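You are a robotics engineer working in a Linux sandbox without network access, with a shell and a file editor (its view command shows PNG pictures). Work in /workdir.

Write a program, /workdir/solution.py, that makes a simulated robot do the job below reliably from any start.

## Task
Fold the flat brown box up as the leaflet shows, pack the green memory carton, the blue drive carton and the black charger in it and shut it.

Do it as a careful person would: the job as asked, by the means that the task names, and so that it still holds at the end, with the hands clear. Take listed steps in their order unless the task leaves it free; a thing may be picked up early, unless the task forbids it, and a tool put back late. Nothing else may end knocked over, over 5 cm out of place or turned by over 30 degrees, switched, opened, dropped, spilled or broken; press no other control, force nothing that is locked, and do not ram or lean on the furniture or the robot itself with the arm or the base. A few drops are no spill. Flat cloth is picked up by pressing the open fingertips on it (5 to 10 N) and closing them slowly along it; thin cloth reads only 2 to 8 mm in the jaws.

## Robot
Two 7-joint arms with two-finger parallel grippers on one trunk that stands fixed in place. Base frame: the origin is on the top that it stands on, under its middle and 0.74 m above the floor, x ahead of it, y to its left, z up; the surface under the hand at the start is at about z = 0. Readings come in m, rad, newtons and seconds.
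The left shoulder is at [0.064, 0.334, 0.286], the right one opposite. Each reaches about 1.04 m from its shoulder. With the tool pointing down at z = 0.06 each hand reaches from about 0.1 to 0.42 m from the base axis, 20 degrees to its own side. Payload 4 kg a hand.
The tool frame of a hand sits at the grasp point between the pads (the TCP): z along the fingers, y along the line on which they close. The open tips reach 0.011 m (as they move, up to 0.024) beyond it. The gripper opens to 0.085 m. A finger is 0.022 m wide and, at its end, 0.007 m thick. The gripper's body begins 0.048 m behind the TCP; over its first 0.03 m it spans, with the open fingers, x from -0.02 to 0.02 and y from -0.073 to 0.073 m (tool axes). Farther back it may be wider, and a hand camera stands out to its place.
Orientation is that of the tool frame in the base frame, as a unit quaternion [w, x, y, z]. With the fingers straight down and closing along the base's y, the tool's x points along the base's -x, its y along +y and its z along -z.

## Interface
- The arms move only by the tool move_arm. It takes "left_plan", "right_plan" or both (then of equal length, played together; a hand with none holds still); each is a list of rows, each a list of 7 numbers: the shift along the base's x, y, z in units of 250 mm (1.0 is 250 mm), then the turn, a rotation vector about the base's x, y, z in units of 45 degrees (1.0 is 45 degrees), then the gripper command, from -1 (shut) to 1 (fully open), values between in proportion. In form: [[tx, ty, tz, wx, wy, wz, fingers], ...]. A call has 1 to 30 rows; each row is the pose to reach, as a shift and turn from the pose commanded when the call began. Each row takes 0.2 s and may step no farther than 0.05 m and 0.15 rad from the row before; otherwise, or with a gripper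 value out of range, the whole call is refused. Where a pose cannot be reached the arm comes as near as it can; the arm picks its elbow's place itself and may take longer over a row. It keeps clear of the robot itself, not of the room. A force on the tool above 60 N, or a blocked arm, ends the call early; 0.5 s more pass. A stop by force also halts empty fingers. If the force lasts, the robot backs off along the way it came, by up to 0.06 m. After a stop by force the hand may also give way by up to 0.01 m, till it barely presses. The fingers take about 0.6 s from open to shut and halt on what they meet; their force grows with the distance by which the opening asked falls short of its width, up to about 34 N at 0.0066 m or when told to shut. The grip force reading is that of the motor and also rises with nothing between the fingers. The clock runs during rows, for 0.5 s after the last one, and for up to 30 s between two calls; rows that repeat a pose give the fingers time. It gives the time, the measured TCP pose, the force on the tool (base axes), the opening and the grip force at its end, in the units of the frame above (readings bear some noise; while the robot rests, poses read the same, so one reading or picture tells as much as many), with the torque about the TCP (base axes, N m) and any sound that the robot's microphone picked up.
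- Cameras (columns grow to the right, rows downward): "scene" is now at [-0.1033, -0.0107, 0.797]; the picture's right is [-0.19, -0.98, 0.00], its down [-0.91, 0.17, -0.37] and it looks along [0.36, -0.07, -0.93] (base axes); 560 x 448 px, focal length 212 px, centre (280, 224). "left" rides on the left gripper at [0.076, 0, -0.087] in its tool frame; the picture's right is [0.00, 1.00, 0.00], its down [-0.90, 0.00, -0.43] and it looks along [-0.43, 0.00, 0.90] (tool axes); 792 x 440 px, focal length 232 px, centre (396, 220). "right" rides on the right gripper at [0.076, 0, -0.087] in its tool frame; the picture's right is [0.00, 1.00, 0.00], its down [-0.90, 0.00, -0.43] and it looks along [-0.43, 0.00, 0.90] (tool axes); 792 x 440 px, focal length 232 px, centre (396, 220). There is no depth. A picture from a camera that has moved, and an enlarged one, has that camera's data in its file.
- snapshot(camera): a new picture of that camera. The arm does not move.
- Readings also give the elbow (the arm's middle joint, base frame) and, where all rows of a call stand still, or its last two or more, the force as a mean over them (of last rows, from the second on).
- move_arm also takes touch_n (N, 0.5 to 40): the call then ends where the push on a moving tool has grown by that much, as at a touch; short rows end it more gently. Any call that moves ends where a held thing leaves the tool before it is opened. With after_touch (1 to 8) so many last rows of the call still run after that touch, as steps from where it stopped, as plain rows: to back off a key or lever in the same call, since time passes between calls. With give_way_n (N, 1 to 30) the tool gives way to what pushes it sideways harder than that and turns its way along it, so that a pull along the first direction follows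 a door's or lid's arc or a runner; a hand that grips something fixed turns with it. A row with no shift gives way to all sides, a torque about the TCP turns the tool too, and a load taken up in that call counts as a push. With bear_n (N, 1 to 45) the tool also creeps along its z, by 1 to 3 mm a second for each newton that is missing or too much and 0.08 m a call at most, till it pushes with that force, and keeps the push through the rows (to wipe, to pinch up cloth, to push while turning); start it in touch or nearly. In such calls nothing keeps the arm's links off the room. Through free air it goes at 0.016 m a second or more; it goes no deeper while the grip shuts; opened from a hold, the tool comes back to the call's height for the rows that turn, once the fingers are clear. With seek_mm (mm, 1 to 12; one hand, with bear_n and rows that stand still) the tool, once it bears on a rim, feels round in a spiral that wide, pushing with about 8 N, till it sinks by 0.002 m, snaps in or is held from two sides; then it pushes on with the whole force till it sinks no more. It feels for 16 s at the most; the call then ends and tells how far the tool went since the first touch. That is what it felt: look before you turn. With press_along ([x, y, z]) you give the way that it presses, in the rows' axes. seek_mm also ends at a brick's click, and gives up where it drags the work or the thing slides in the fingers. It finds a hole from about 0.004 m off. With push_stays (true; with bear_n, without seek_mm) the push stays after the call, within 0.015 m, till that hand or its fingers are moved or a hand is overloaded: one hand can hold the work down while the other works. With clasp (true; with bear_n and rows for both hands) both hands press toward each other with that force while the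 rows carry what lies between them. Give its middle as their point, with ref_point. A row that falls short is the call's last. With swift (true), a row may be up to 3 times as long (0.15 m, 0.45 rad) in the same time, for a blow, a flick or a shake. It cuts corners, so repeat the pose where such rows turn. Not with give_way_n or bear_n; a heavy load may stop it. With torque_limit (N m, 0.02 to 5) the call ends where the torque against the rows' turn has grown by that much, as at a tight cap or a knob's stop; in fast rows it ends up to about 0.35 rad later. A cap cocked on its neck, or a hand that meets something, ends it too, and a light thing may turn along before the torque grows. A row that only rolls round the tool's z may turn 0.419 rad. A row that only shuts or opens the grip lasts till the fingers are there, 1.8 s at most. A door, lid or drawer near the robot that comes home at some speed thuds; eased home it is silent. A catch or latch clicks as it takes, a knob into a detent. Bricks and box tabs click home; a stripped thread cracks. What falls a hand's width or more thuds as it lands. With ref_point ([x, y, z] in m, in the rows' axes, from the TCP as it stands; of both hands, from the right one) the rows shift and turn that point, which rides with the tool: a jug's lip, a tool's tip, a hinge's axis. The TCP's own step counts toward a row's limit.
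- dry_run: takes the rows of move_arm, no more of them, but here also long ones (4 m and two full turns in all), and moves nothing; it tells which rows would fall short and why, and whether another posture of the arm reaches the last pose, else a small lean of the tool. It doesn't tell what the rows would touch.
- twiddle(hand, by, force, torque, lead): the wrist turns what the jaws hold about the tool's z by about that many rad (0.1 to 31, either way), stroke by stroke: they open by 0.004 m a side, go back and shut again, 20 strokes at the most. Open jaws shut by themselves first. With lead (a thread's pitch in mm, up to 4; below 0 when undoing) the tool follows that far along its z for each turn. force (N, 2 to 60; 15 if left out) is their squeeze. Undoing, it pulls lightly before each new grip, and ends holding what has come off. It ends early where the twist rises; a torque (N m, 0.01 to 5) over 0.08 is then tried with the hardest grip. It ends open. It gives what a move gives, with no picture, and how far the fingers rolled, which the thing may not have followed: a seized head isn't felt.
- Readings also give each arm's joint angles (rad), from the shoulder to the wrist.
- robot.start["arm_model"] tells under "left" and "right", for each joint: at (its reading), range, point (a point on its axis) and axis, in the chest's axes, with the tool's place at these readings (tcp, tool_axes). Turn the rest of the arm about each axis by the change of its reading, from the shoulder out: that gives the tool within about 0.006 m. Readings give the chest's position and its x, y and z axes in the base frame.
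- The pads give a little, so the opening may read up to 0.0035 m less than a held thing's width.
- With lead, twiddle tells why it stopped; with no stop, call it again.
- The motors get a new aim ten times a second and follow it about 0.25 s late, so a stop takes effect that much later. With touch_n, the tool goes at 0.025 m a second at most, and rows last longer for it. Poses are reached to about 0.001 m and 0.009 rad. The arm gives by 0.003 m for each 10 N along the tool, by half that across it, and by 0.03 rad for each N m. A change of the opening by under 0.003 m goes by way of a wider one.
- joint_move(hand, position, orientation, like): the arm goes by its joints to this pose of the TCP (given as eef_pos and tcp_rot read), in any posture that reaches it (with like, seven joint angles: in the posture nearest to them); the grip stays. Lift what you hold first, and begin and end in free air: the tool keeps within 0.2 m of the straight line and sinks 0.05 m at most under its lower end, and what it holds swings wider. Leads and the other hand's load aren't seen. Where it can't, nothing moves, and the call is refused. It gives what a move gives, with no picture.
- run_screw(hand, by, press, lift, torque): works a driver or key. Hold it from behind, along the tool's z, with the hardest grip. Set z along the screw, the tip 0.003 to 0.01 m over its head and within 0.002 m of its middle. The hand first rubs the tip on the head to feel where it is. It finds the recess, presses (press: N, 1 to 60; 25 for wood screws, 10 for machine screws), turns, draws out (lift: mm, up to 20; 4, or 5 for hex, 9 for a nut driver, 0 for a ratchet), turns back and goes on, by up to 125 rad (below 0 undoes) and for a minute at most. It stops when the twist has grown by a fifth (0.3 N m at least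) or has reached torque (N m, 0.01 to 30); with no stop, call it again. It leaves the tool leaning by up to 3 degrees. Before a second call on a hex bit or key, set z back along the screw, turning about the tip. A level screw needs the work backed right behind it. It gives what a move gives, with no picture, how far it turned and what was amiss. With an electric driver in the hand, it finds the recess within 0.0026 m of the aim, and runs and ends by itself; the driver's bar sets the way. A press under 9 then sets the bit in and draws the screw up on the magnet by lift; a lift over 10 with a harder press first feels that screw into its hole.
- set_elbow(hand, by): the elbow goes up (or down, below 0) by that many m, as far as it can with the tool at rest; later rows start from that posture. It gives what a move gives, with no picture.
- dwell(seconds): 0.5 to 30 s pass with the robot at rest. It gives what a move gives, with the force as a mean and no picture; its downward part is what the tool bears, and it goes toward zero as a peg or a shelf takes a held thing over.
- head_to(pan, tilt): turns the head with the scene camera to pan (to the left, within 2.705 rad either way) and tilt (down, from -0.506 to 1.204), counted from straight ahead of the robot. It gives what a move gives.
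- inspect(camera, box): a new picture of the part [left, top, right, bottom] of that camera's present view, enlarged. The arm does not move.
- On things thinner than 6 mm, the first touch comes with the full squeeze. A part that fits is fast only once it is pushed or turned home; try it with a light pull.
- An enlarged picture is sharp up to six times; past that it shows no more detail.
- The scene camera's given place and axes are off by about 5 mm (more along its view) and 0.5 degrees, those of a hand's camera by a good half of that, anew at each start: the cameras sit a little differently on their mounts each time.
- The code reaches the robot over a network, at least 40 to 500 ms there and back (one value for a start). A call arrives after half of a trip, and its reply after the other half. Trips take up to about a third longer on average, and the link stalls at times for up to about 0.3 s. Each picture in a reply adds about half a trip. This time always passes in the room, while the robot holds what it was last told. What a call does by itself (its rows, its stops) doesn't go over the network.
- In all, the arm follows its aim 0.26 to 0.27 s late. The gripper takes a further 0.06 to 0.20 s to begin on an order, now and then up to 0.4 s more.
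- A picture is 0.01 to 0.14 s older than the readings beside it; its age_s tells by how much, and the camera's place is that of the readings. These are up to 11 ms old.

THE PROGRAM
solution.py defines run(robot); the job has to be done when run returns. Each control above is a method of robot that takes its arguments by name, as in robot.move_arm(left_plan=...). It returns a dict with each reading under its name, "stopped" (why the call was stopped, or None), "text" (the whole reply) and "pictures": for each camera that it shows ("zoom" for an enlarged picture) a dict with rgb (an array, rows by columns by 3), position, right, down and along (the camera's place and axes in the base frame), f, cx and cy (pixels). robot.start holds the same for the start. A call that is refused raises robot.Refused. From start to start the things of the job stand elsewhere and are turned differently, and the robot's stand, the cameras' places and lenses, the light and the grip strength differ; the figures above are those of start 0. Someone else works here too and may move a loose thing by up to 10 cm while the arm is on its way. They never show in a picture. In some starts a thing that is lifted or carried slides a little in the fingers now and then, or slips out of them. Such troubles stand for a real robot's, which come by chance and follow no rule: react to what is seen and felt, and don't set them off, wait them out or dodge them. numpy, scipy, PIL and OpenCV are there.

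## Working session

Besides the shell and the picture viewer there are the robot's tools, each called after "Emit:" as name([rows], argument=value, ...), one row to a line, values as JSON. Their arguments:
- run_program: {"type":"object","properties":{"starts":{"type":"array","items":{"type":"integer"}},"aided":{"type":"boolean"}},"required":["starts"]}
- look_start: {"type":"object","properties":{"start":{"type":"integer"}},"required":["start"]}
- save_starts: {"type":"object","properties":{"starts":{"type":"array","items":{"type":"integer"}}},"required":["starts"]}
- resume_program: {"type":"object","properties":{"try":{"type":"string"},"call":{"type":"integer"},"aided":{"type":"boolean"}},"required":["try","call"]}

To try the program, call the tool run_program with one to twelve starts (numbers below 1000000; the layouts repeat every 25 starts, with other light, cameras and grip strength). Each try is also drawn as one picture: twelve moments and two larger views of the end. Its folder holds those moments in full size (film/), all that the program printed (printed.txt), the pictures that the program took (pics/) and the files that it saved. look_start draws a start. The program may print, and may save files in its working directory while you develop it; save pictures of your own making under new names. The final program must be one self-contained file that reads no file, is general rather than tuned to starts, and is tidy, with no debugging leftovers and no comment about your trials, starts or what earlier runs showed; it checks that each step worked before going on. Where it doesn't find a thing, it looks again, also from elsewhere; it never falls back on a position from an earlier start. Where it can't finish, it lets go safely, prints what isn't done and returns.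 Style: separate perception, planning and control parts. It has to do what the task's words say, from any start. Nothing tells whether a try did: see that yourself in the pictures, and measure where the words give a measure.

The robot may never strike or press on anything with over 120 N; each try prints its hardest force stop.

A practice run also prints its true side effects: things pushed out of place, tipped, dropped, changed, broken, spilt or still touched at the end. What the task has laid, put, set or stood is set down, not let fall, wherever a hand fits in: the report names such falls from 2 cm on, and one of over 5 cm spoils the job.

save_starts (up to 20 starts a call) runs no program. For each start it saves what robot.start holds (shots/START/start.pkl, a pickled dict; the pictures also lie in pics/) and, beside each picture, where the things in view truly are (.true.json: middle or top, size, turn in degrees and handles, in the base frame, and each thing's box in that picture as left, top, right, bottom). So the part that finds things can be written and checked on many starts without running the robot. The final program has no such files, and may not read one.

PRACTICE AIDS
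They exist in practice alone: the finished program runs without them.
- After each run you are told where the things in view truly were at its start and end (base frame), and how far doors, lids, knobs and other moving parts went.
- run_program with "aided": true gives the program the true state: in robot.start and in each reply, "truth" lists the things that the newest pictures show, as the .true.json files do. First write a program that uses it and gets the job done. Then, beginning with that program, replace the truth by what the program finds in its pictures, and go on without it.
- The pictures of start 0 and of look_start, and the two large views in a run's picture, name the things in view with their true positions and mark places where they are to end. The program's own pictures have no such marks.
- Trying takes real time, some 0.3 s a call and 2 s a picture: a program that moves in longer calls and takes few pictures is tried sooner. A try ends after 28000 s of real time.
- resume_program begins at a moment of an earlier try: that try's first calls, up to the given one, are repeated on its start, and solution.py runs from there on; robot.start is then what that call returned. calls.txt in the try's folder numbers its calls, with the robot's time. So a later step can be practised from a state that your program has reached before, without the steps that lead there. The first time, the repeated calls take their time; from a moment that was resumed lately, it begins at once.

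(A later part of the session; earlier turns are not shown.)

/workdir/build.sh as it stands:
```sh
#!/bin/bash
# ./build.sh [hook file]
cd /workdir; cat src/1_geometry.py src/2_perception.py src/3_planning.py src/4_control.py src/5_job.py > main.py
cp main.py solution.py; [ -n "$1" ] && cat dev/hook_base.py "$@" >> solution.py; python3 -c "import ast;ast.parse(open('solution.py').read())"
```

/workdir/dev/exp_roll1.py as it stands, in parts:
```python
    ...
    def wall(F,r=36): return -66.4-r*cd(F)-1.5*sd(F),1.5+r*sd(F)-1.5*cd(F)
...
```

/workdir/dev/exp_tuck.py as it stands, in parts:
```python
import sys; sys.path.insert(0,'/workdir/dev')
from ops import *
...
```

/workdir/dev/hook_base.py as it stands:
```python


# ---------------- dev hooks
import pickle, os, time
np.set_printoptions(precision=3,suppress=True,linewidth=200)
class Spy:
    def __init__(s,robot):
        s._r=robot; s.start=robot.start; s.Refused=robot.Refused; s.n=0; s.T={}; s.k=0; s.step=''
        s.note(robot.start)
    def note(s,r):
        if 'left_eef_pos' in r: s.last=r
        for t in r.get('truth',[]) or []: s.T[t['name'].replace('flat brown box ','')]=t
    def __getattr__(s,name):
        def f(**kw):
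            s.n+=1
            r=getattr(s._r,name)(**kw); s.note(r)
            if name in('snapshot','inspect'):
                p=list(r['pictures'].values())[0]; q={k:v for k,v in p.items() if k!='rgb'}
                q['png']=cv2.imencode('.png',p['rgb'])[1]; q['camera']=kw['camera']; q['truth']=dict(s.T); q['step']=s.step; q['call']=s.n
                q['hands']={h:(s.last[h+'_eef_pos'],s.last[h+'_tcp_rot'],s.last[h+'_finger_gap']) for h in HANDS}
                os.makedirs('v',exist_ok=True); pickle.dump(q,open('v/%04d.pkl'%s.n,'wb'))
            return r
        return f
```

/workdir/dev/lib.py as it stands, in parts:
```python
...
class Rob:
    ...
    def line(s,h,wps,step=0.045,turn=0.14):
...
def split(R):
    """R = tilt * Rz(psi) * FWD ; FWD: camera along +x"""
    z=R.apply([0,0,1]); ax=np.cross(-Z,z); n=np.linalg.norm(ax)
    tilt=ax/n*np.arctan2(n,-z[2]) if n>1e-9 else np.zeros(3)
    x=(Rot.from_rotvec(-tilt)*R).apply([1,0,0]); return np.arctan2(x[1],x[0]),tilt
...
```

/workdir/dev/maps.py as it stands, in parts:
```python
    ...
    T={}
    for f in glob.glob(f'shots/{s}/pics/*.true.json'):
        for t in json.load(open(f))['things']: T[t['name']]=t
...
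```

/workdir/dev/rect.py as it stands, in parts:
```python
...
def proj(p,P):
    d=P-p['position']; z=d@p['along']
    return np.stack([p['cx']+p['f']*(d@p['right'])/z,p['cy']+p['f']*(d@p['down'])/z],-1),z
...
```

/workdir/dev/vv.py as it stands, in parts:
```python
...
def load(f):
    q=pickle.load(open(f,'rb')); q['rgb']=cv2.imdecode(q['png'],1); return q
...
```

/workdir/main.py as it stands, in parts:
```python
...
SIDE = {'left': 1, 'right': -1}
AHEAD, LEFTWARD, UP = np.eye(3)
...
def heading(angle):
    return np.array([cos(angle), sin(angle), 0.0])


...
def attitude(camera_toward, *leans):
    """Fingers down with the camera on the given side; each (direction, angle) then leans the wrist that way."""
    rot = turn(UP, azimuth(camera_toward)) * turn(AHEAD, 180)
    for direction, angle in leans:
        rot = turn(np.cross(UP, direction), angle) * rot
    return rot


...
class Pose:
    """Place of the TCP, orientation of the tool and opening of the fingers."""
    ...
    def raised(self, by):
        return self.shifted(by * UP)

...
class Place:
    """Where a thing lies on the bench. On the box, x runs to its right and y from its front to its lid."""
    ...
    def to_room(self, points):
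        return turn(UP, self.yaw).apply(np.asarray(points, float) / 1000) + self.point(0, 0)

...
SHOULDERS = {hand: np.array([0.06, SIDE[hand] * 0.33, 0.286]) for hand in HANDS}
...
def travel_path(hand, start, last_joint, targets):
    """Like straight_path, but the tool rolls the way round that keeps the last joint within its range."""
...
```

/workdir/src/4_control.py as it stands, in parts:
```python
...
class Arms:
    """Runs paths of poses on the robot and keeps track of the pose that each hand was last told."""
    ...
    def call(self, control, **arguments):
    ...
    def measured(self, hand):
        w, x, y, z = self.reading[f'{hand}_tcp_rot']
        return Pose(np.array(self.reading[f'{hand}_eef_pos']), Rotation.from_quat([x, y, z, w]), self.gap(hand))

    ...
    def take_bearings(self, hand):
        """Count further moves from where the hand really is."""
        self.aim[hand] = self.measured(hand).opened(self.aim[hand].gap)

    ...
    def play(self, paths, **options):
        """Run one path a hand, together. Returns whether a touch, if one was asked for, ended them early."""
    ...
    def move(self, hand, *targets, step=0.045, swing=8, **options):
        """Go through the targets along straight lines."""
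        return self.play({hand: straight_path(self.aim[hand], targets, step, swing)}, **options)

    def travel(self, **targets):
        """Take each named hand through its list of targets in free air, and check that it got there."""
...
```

View /tmp/v.png

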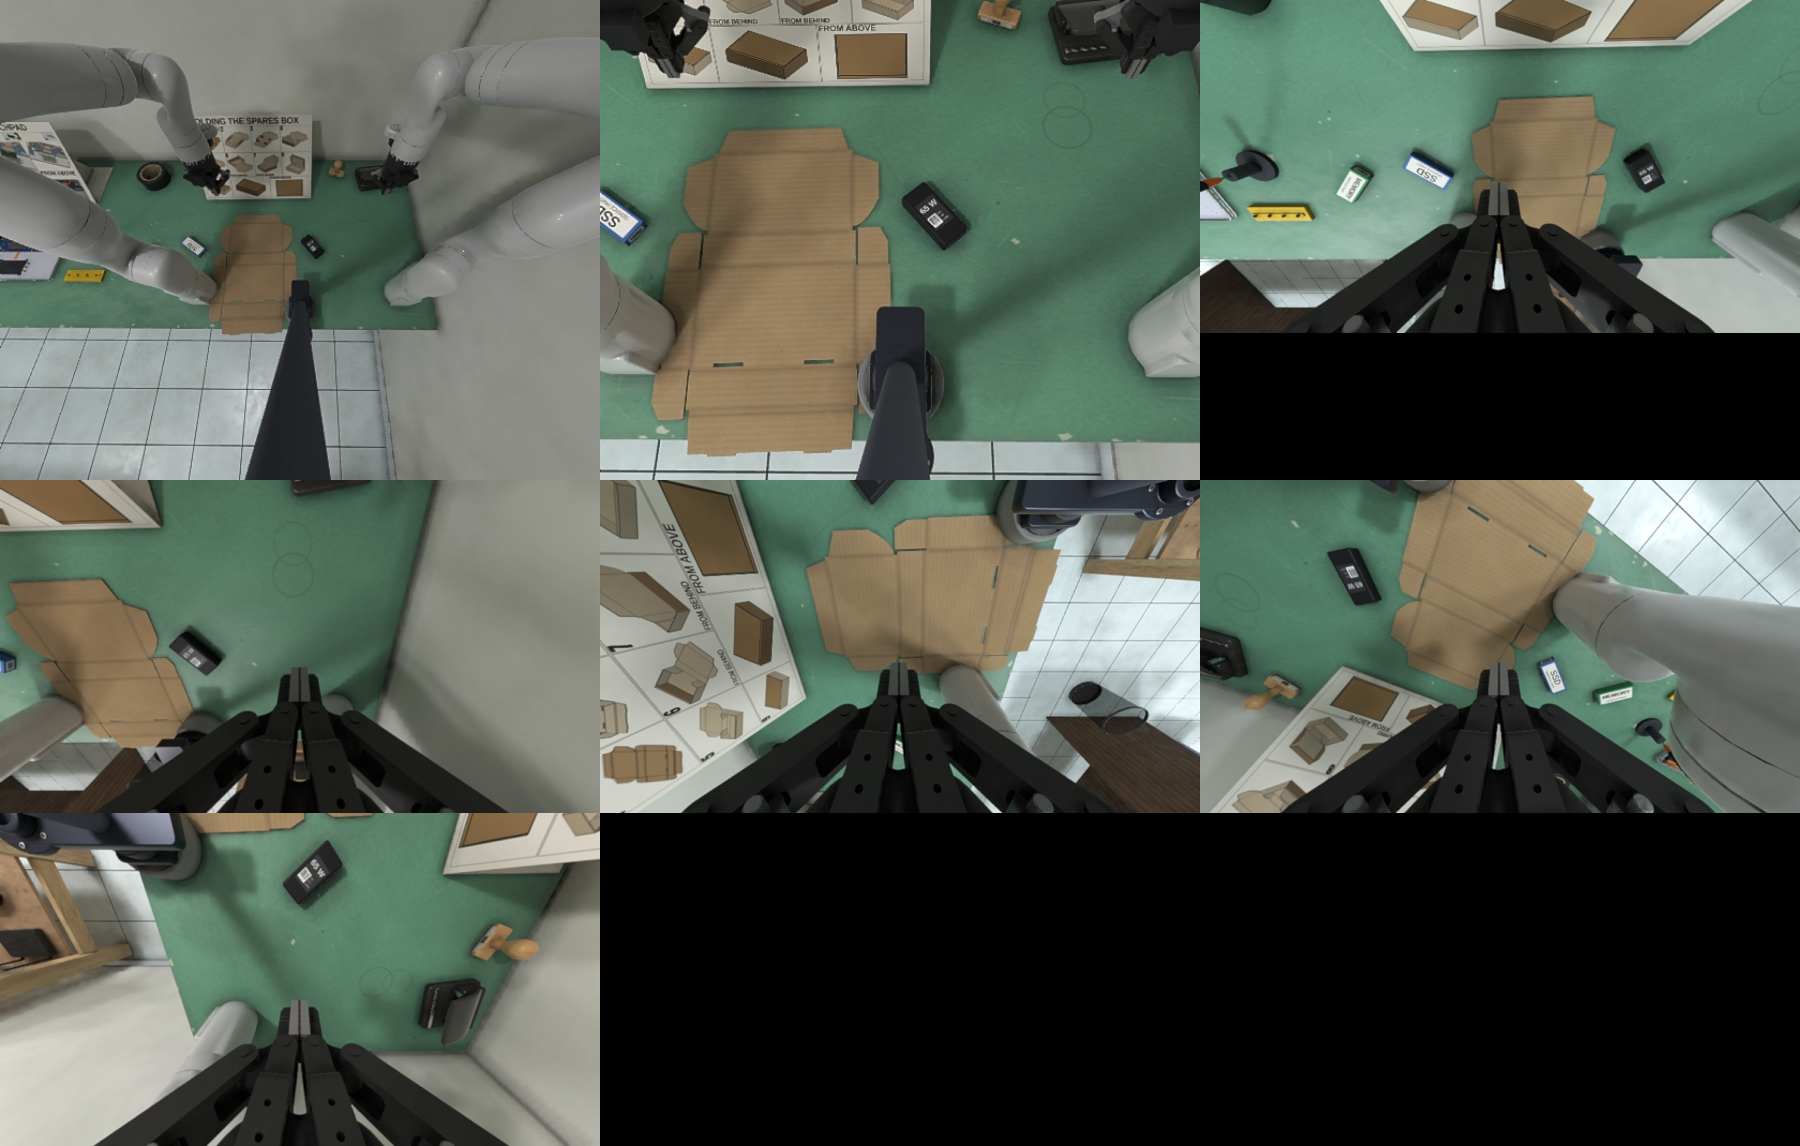

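```bash
cd /workdir && cat > dev/hook_elbow.py <<'E'
def swivel(a,h):
    S=SHOULDERS[h]; W=a.measured(h).wrist; E=np.array(a.reading[h+'_elbow']); u=(W-S)/np.linalg.norm(W-S)
    up=UP-u*u[2]; up/=np.linalg.norm(up); o=np.cross(up,u)*SIDE[h]; return 'E%s sw %.0f q%s'%(np.round(E,2),np.degrees(np.arctan2((E-S)@o,(E-S)@up)),np.round(a.reading[h+'_joint angles'],1)[:5])
def run(robot):
    a=Arms(Spy(robot)); h='left'; print('start',swivel(a,h))
    P=lambda x,y,z,c=0,lx=0,ly=0: Pose(np.array([x,y,z]),attitude(heading(c),(AHEAD,lx),(LEFTWARD,ly)))
    tour=[P(.31,.25,.24),P(.31,.25,.18),P(.24,.15,.1,90),P(.24,-.05,.1,0),P(.24,.0,.1,-90,8,28),P(.1,.08,.2,-150),P(.31,.25,.24),P(.31,.33,.08,0,10),P(.2,.15,.25,-90),P(.31,.25,.24)]
    for k in (0,1):
        for i,p in enumerate(tour):
            a.travel(left=[p]); t=swivel(a,h)
            if k and i in(0,6): a.call('set_elbow',hand=h,by=0.2); t+=' -> '+swivel(a,h)
            print(np.round(p.pos,2),t)
E
./build.sh dev/hook_elbow.py
```

```text
(no output)
```

Emit:
run_program(starts=[1], aided=true)

```text
start 1: the program crashed; ended at 18 s after 5 calls; force stops 0; side effects: none; picture: runs/051_start1/film.png
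truly, at the start (base frame, m): flat brown box middle [0.088, 0.159, 0.002], turned -88.0 degrees; flat brown box inside top [0.089, 0.159, 0.003], turned -88.0 degrees; blue drive carton middle [0.221, 0.392, 0.009], turned -35.0 degrees; black charger middle [0.221, -0.043, 0.012], turned -50.0 degrees; duct tape middle [0.53, 0.61, 0.024], turned -90.0 degrees; leaflet middle [0.527, 0.172, 0.133], turned -89.0 degrees; flat brown box right lid wing middle [0.268, 0.052, 0.002], turned to 0.0 degrees (shut 90.0, open 0.0); flat brown box lid flap middle [0.34, 0.169, 0.002], turned to 0.0 degrees (shut 90.0, open 0.0); flat brown box lid middle [0.261, 0.166, 0.002], turned to -0.0 degrees (shut 90.0, open 0.0); flat brown box right back ear middle [0.181, 0.039, 0.002], turned to 0.0 degrees (shut 90.0, open 0.0); rubber stamp middle [0.56, -0.15, 0.039], turned -110.0 degrees; small screwdriver middle [0.231, 0.739, 0.076], turned -90.0 degrees; flat brown box back wall middle [0.177, 0.163, 0.002], turned to -0.0 degrees (shut 90.0, open 0.0); flat brown box left lid wing middle [0.259, 0.28, 0.002], turned to 0.0 degrees (shut 90.0, open 0.0); flat brown box right side middle [0.092, 0.035, 0.002], turned to 0.0 degrees (shut 90.0, open 0.0); screwdriver stand middle [0.23, 0.74, 0.023], turned -90.0 degrees
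truly, at the end (base frame, m): flat brown box middle [0.088, 0.159, 0.002], turned -88.0 degrees; green memory carton middle [0.188, 0.557, 0.009], turned 48.0 degrees; flat brown box inside top [0.089, 0.159, 0.003], turned -88.0 degrees; blue drive carton middle [0.221, 0.392, 0.009], turned -35.0 degrees; black charger middle [0.221, -0.043, 0.012], turned -50.0 degrees; flat brown box right lid wing middle [0.268, 0.052, 0.002], turned to 0.0 degrees (shut 90.0, open 0.0); flat brown box right back ear middle [0.181, 0.039, 0.002], turned to 0.0 degrees (shut 90.0, open 0.0); flat brown box right side middle [0.092, 0.035, 0.002], turned to 0.0 degrees (shut 90.0, open 0.0); flat brown box lid middle [0.261, 0.166, 0.002], turned to -0.0 degrees (shut 90.0, open 0.0); flat brown box back wall middle [0.177, 0.163, 0.002], turned to -0.0 degrees (shut 90.0, open 0.0); flat brown box lid flap middle [0.34, 0.169, 0.002], turned to 0.0 degrees (shut 90.0, open 0.0); leaflet middle [0.527, 0.172, 0.133], turned -89.0 degrees; flat brown box front wall middle [-0.002, 0.156, 0.002], turned to -0.0 degrees (shut 90.0, open 0.0); flat brown box left lid wing middle [0.259, 0.28, 0.002], turned to 0.0 degrees (shut 90.0, open 0.0); rubber stamp middle [0.56, -0.15, 0.039], turned -110.0 degrees; flat brown box wall top middle [-0.027, 0.155, 0.002], turned to -0.0 degrees (shut 90.0, open 0.0)
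truly, parts that move: flat brown box right lid wing turns from 90 (shut) to 0 (open) degrees: 0 at the start, 0 to 0 on the way, 0 at the end; flat brown box lid flap turns from 90 (shut) to 0 (open) degrees: 0 at the start, 0 to 0 on the way, 0 at the end; flat brown box lid turns from 90 (shut) to 0 (open) degrees: -0 at the start, -0 to -0 on the way, -0 at the end; flat brown box right back ear turns from 90 (shut) to 0 (open) degrees: 0 at the start, 0 to 0 on the way, 0 at the end; flat brown box back wall turns from 90 (shut) to 0 (open) degrees: -0 at the start, -0 to -0 on the way, -0 at the end; flat brown box left lid wing turns from 90 (shut) to 0 (open) degrees: 0 at the start, 0 to 0 on the way, 0 at the end; flat brown box right side turns from 90 (shut) to 0 (open) degrees: 0 at the start, 0 to 0 on the way, 0 at the end; flat brown box left back ear turns from 90 (shut) to 0 (open) degrees: 0 at the start, 0 to 0 on the way, 0 at the end
start E[0.29 0.37 0.64] sw -19 q[-0.1  0.6  0.6  1.4 -0.3]
[0.31 0.25 0.24] E[0.05 0.34 0.71] sw 1 q[ 0.2 -0.  -0.1  2.1  0. ]
[0.31 0.25 0.18] E[0.1  0.33 0.71] sw 2 q[ 0.2  0.1 -0.1  2.2  0. ]
[0.24 0.15 0.1 ] E[0.14 0.25 0.69] sw 0 q[ 0.8  0.3  0.1  2.4 -0. ]
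[ 0.24 -0.05  0.1 ] E[0.04 0.07 0.62] sw -28 q[ 1.7  0.7  0.8  1.9 -0.6]
Traceback (most recent call last):
  File "solution.py", line 1287, in run
    a.travel(left=[p]); t=swivel(a,h)
    ~~~~~~~~^^^^^^^^^^
  File "solution.py", line 719, in travel
    raise Trouble(f'the {hand} hand did not get to its place')
<run_path>.Trouble: the left hand did not get to its place
```

```bash
cd /workdir && cat > dev/hook_elbow.py <<'E'
def run(robot):
    a=Arms(Spy(robot)); h='left'; log=[]
    P=lambda x,y,z,c=0,lx=0,ly=0: Pose(np.array([x,y,z]),attitude(heading(c),(AHEAD,lx),(LEFTWARD,ly)))
    def rec(tag): log.append((tag,a.reading[h+'_joint angles'],a.reading[h+'_elbow'],a.aim[h].pos,a.measured(h).pos,a.measured(h).wrist,a.reading['time_s'],a.reading['text'].split('time_s')[0]))
    R=P(.38,.25,.2)
    a.travel(left=[R]); rec('rest'); q0=a.reading[h+'_joint angles']
    for i,p in enumerate([P(.38,.25,.2,120),R,P(.38,.25,.2,-120),R,P(.24,-.05,.1,0),R,P(.24,.15,.1,90),P(.24,-.05,.1,0),P(.24,.0,.1,-90,8,28),R,P(.27,-.01,.06,90,8,28),R,P(.1,.08,.2,-150),R,P(.31,.33,.08,0,10),R]):
        path=travel_path(h,a.aim[h],a.reading[h+'_joint angles'][6],[p])
        for k in range(0,len(path),3):
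            try:
                a.play({h:path[k:k+3]}); rec(i)
                if np.linalg.norm(a.aim[h].pos-a.measured(h).pos)>0.005: a.take_bearings(h); break
            except Trouble as t: print(t); break
    a.call('set_elbow',hand=h,by=0.2); rec('up')
    a.call('set_elbow',hand=h,by=-0.02); rec('down')
    a.move(h,a.aim[h].raised(0.01)); rec('after')
    m=a.measured(h); x,y,z,w=m.rot.as_quat()
    a.call('joint_move',hand=h,position=list(m.pos),orientation=[w,x,y,z],like=q0); rec('jm')
    pickle.dump(log,open('log.pkl','wb'))
E
./build.sh dev/hook_elbow.py
```

```text
(no output)
```

Emit:
run_program(starts=[1], aided=true)

```text
start 1: the program ran to its end; ended at 99 s after 66 calls; force stops 0; side effects: none; picture: runs/052_start1/film.png
truly, at the start (base frame, m): flat brown box middle [0.088, 0.159, 0.002], turned -88.0 degrees; flat brown box inside top [0.089, 0.159, 0.003], turned -88.0 degrees; blue drive carton middle [0.221, 0.392, 0.009], turned -35.0 degrees; black charger middle [0.221, -0.043, 0.012], turned -50.0 degrees; duct tape middle [0.53, 0.61, 0.024], turned -90.0 degrees; leaflet middle [0.527, 0.172, 0.133], turned -89.0 degrees; flat brown box right lid wing middle [0.268, 0.052, 0.002], turned to 0.0 degrees (shut 90.0, open 0.0); flat brown box lid flap middle [0.34, 0.169, 0.002], turned to 0.0 degrees (shut 90.0, open 0.0); flat brown box lid middle [0.261, 0.166, 0.002], turned to -0.0 degrees (shut 90.0, open 0.0); flat brown box right back ear middle [0.181, 0.039, 0.002], turned to 0.0 degrees (shut 90.0, open 0.0); rubber stamp middle [0.56, -0.15, 0.039], turned -110.0 degrees; small screwdriver middle [0.231, 0.739, 0.076], turned -90.0 degrees; flat brown box back wall middle [0.177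, 0.163, 0.002], turned to -0.0 degrees (shut 90.0, open 0.0); flat brown box left lid wing middle [0.259, 0.28, 0.002], turned to 0.0 degrees (shut 90.0, open 0.0); flat brown box right side middle [0.092, 0.035, 0.002], turned to 0.0 degrees (shut 90.0, open 0.0); screwdriver stand middle [0.23, 0.74, 0.023], turned -90.0 degrees
truly, at the end (base frame, m): flat brown box middle [0.088, 0.159, 0.002], turned -88.0 degrees; flat brown box inside top [0.089, 0.159, 0.003], turned -88.0 degrees; blue drive carton middle [0.221, 0.392, 0.009], turned -35.0 degrees; black charger middle [0.221, -0.043, 0.012], turned -50.0 degrees; leaflet middle [0.527, 0.172, 0.133], turned -89.0 degrees; flat brown box lid flap middle [0.34, 0.169, 0.002], turned to 0.0 degrees (shut 90.0, open 0.0); flat brown box left lid wing middle [0.259, 0.28, 0.002], turned to 0.0 degrees (shut 90.0, open 0.0); flat brown box lid middle [0.261, 0.166, 0.002], turned to -0.0 degrees (shut 90.0, open 0.0); flat brown box left back ear middle [0.172, 0.287, 0.002], turned to 0.0 degrees (shut 90.0, open 0.0); flat brown box right lid wing middle [0.268, 0.052, 0.002], turned to 0.0 degrees (shut 90.0, open 0.0); flat brown box back wall middle [0.177, 0.163, 0.002], turned to -0.0 degrees (shut 90.0, open 0.0); flat brown box right back ear middle [0.181, 0.039, 0.002], turned to 0.0 degrees (shut 90.0, open 0.0); rubber stamp middle [0.56, -0.15, 0.039], turned -110.0 degrees; flat brown box left side middle [0.083, 0.283, 0.002], turned to 0.0 degrees (shut 90.0, open 0.0); flat brown box right side middle [0.092, 0.035, 0.002], turned to 0.0 degrees (shut 90.0, open 0.0); hole punch lever middle [0.52, -0.292, 0.058], turned to -0.0 degrees (shut 0.0, open 16.0)
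truly, parts that move: flat brown box right lid wing turns from 90 (shut) to 0 (open) degrees: 0 at the start, 0 to 0 on the way, 0 at the end; flat brown box lid flap turns from 90 (shut) to 0 (open) degrees: 0 at the start, 0 to 0 on the way, 0 at the end; flat brown box lid turns from 90 (shut) to 0 (open) degrees: -0 at the start, -0 to -0 on the way, -0 at the end; flat brown box right back ear turns from 90 (shut) to 0 (open) degrees: 0 at the start, 0 to 0 on the way, 0 at the end; flat brown box back wall turns from 90 (shut) to 0 (open) degrees: -0 at the start, -0 to -0 on the way, -0 at the end; flat brown box left lid wing turns from 90 (shut) to 0 (open) degrees: 0 at the start, 0 to 0 on the way, 0 at the end; flat brown box right side turns from 90 (shut) to 0 (open) degrees: 0 at the start, 0 to 0 on the way, 0 at the end; flat brown box left back ear turns from 90 (shut) to 0 (open) degrees: 0 at the start, 0 to 0 on the way, 0 at the end
```

```bash
cd /workdir && python3 - <<'E'
import pickle,numpy as np,glob
np.set_printoptions(precision=2,suppress=True,linewidth=200)
L=pickle.load(open(sorted(glob.glob('runs/*_start1/log.pkl'))[-1],'rb'))
S=np.array([.06,.33,.286]); t0=0
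for tag,q,E,aim,p,W,t,txt in L:
    u=(W-S)/np.linalg.norm(W-S); up=np.array([0,0,1])-u*u[2]; up/=np.linalg.norm(up); o=np.cross(up,u); E=np.array(E)
    print(tag,*np.round(q,2),'E',*np.round(E[:2],2),'sw %.0f'%np.degrees(np.arctan2((E-S)@o,(E-S)@up)),'%.1f'%(t-t0),'' if np.linalg.norm(aim-p)<0.004 else 'SHORT'); t0=t
E
```

```text
rest 0.12 0.19 -0.14 2.03 0.04 0.92 -0.28 E 0.14 0.33 sw 3 5.9 
0 0.17 0.19 -0.09 2.02 0.02 0.92 -0.62 E 0.14 0.32 sw 2 1.4 
0 0.21 0.19 -0.04 2.03 0.01 0.92 -0.95 E 0.14 0.32 sw 1 1.3 
0 0.25 0.19 0.02 2.03 -0.0 0.92 -1.28 E 0.14 0.32 sw 1 1.3 
0 0.3 0.19 0.07 2.03 -0.02 0.92 -1.61 E 0.14 0.31 sw 0 1.4 
0 0.34 0.19 0.12 2.03 -0.03 0.92 -1.95 E 0.14 0.31 sw -1 1.3 
0 0.39 0.19 0.17 2.03 -0.04 0.92 -2.28 E 0.14 0.3 sw -1 1.3 
1 0.34 0.19 0.12 2.03 -0.03 0.92 -1.94 E 0.14 0.31 sw -1 1.3 
1 0.3 0.19 0.07 2.03 -0.02 0.92 -1.61 E 0.14 0.31 sw 1 1.4 
1 0.26 0.19 0.02 2.02 -0.01 0.93 -1.27 E 0.14 0.31 sw 1 1.3 
1 0.22 0.2 -0.03 2.02 0.01 0.93 -0.94 E 0.14 0.32 sw 2 1.3 
1 0.17 0.2 -0.08 2.02 0.02 0.92 -0.6 E 0.14 0.32 sw 2 1.3 
1 0.13 0.2 -0.13 2.02 0.03 0.92 -0.26 E 0.14 0.32 sw 3 1.4 
2 0.08 0.2 -0.18 2.02 0.04 0.93 0.06 E 0.14 0.33 sw 3 1.3 
2 0.04 0.2 -0.24 2.02 0.06 0.93 0.4 E 0.14 0.33 sw 4 1.3 
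2 -0.01 0.21 -0.29 2.02 0.08 0.93 0.72 E 0.14 0.33 sw 5 1.4 
2 -0.05 0.21 -0.35 2.02 0.09 0.92 1.05 E 0.14 0.34 sw 6 1.3 
2 -0.1 0.22 -0.41 2.02 0.11 0.92 1.39 E 0.15 0.34 sw 7 1.3 
2 -0.15 0.23 -0.47 2.01 0.13 0.93 1.7 E 0.15 0.35 sw 8 1.3 
3 -0.1 0.22 -0.4 2.02 0.11 0.93 1.39 E 0.15 0.35 sw 7 1.4 
3 -0.05 0.21 -0.35 2.01 0.09 0.93 1.06 E 0.15 0.34 sw 6 1.3 
3 -0.0 0.21 -0.29 2.02 0.07 0.93 0.73 E 0.15 0.34 sw 5 1.3 
3 0.04 0.2 -0.23 2.02 0.05 0.93 0.4 E 0.14 0.33 sw 4 1.4 
3 0.08 0.2 -0.18 2.02 0.04 0.93 0.07 E 0.14 0.33 sw 3 1.3 
3 0.13 0.2 -0.12 2.02 0.02 0.92 -0.26 E 0.14 0.33 sw 3 1.3 
4 0.43 0.27 -0.22 2.09 0.07 0.79 -0.69 E 0.16 0.29 sw 5 1.3 
4 -0.07 0.43 -0.91 2.11 0.36 0.73 -1.12 E 0.23 0.35 sw 22 2.5 SHORT
5 -0.28 0.34 -0.94 2.04 0.43 0.96 -0.84 E 0.19 0.37 sw 19 1.4 SHORT
6 -0.15 0.31 -0.83 2.13 0.39 0.87 -1.22 E 0.18 0.36 sw 16 1.3 
6 -0.03 0.3 -0.76 2.2 0.37 0.77 -1.62 E 0.18 0.34 sw 14 1.3 
6 0.12 0.3 -0.65 2.27 0.33 0.67 -2.0 E 0.18 0.32 sw 13 1.3 
6 0.29 0.3 -0.53 2.35 0.31 0.56 -2.4 E 0.18 0.3 sw 11 1.5 
6 0.42 0.32 -0.44 2.39 0.29 0.48 -2.67 E 0.18 0.28 sw 10 1.1 
7 0.46 0.39 -0.55 2.29 0.39 0.55 -2.52 E 0.2 0.27 sw 14 1.3 
7 0.5 0.48 -0.65 2.17 0.48 0.64 -2.34 E 0.23 0.25 sw 19 1.4 
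7 1.63 0.55 0.79 2.08 -0.56 0.75 -0.96 E 0.06 0.11 sw -22 4.3 
7 1.63 0.61 0.76 1.95 -0.57 0.81 -0.68 E 0.05 0.09 sw -23 1.8 
7 1.61 0.62 0.72 1.91 -0.55 0.82 -0.6 E 0.06 0.08 sw -23 1.0 
8 1.52 0.56 0.62 1.98 -0.56 0.73 -0.35 E 0.08 0.1 sw -18 1.3 SHORT
8 1.53 0.56 0.62 1.98 -0.56 0.73 -0.35 E 0.08 0.11 sw -18 0.9 SHORT
9 1.79 0.72 1.18 2.03 -0.89 0.98 0.04 E 0.01 0.06 sw -39 2.1 SHORT
10 1.8 0.72 1.18 2.03 -0.89 0.98 0.03 E 0.01 0.05 sw -40 1.0 SHORT
11 1.8 0.72 1.18 2.03 -0.89 0.98 0.03 E 0.01 0.05 sw -40 0.9 SHORT
12 1.86 0.61 1.16 2.09 -0.79 0.92 0.3 E -0.0 0.09 sw -35 1.4 
12 1.92 0.51 1.13 2.13 -0.67 0.87 0.53 E -0.0 0.13 sw -29 1.3 
12 1.99 0.39 1.08 2.18 -0.52 0.82 0.7 E -0.0 0.17 sw -23 1.3 
12 2.07 0.29 1.06 2.21 -0.37 0.81 0.87 E 0.0 0.22 sw -17 1.4 
12 2.14 0.17 0.99 2.24 -0.21 0.81 0.99 E 0.02 0.27 sw -10 1.3 
12 2.2 0.06 0.9 2.25 -0.06 0.85 1.11 E 0.05 0.3 sw -3 1.3 
12 2.22 0.0 0.83 2.25 0.0 0.89 1.22 E 0.07 0.32 sw 1 1.3 
13 2.12 -0.05 0.87 2.28 0.05 0.89 0.99 E 0.08 0.34 sw 4 1.3 
13 2.1 -0.08 1.01 2.3 0.09 0.89 0.75 E 0.08 0.35 sw 6 1.3 
13 1.96 -0.08 1.07 2.3 0.09 0.89 0.6 E 0.08 0.35 sw 5 1.4 
13 1.83 -0.04 1.15 2.27 0.04 0.89 0.48 E 0.07 0.34 sw 2 1.3 
13 1.75 0.09 1.33 2.22 -0.1 0.9 0.48 E 0.06 0.29 sw -6 1.3 
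13 1.52 0.24 1.36 2.17 -0.29 0.95 0.49 E 0.08 0.23 sw -17 1.3 
13 1.31 0.36 1.35 2.09 -0.42 1.02 0.38 E 0.11 0.18 sw -25 1.4 
13 1.26 0.41 1.36 2.06 -0.47 1.04 0.34 E 0.12 0.17 sw -29 0.9 
14 0.88 0.54 1.14 2.27 -0.62 0.87 0.69 E 0.21 0.17 sw -30 1.5 
14 0.73 0.61 1.03 2.32 -0.69 0.8 0.83 E 0.25 0.17 sw -30 0.9 
15 1.13 0.44 1.28 2.14 -0.5 0.98 0.44 E 0.15 0.17 sw -28 1.4 SHORT
15 1.25 0.41 1.35 2.07 -0.47 1.03 0.34 E 0.12 0.17 sw -29 1.0 SHORT
up 0.9 0.23 0.8 2.06 -0.21 0.93 0.02 E 0.13 0.26 sw -11 2.0 
down 1.2 0.35 1.24 2.07 -0.4 1.0 0.26 E 0.13 0.19 sw -23 1.8 
after 1.22 0.33 1.26 2.05 -0.37 1.02 0.22 E 0.12 0.2 sw -23 0.9 
jm 0.12 0.18 -0.13 2.01 0.02 0.95 -0.26 E 0.14 0.32 sw 2 4.5 
```

```bash
cd /workdir
cat > /tmp/col.py <<'E'
import sys; sys.path.insert(0,'/workdir'); sys.path.insert(0,'/workdir/dev')
import numpy as np,cv2,json,glob
from main import *
from rect import load,proj
from PIL import Image
im=np.full((700,900,3),255,'u1')
def px(a,b): return (int(450+a*450),int(300-b*400))
for v in np.arange(-0.8,0.81,0.2):
    cv2.line(im,px(v,-1),px(v,0.7),(225,)*3); cv2.line(im,px(-1,v),px(1,v),(225,)*3); cv2.putText(im,'%.1f'%v,px(v,0.68),0,0.4,(0,0,0)); cv2.putText(im,'%.1f'%v,px(-0.99,v),0,0.4,(0,0,0))
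for s in range(25):
  for c in('scene','left','right'):
    p=load(f'shots/{s}/pics/000_{c}.png'); I=cv2.GaussianBlur(p['rgb'].astype('f4'),(0,0),0.8)+2
    a=np.log(I[...,0]/I[...,1]); b=np.log(I[...,2]/I[...,1])
    g=(a<-0.15)&(b<-0.03)&(I[...,1]>35)
    if g.sum()<3000: continue
    a0,b0=np.median(a[g]),np.median(b[g])
    cv2.circle(im,px(a0,b0),2,(0,160,0),-1)
    m=(a>a0+0.55)&(b<b0-0.05)&(I[...,1]>35)
    T={t['name']:t for f in glob.glob(f'shots/{s}/pics/*.true.json') for t in json.load(open(f))['things']}
    t=T['flat brown box']; P=Place(*t['centre'][:2],t['yaw']).to_room([(x,y,3) for x in range(-90,90,5) for y in range(-150,230,5)])
    uv,z=proj(p,P); ok=(z>0)&(uv[:,0]>0)&(uv[:,0]<a.shape[1]-1)&(uv[:,1]>0)&(uv[:,1]<a.shape[0]-1); u,v=uv[ok].astype(int).T
    k=m[v,u]
    if k.sum()>200:
        a1,b1=np.median(a[v,u][k]),np.median(b[v,u][k]); cv2.circle(im,px(a1,b1),2,(160,80,0),-1); cv2.circle(im,px(a1-a0,b1-b0),2,(255,0,0),-1)
    w=(I.min(2)>110)&(abs(a-a0-0.45)<0.2)&(abs(b-b0-0.2)<0.2)
    if w.sum()>500: cv2.circle(im,px(np.median(a[w]),np.median(b[w])),2,(0,0,0),-1); cv2.circle(im,px(np.median(a[w])-a0,np.median(b[w])-b0),2,(0,0,255),-1)
Image.fromarray(im).save('/tmp/v.png')
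E
python3 /tmp/col.py
```

```text
(no output)
```

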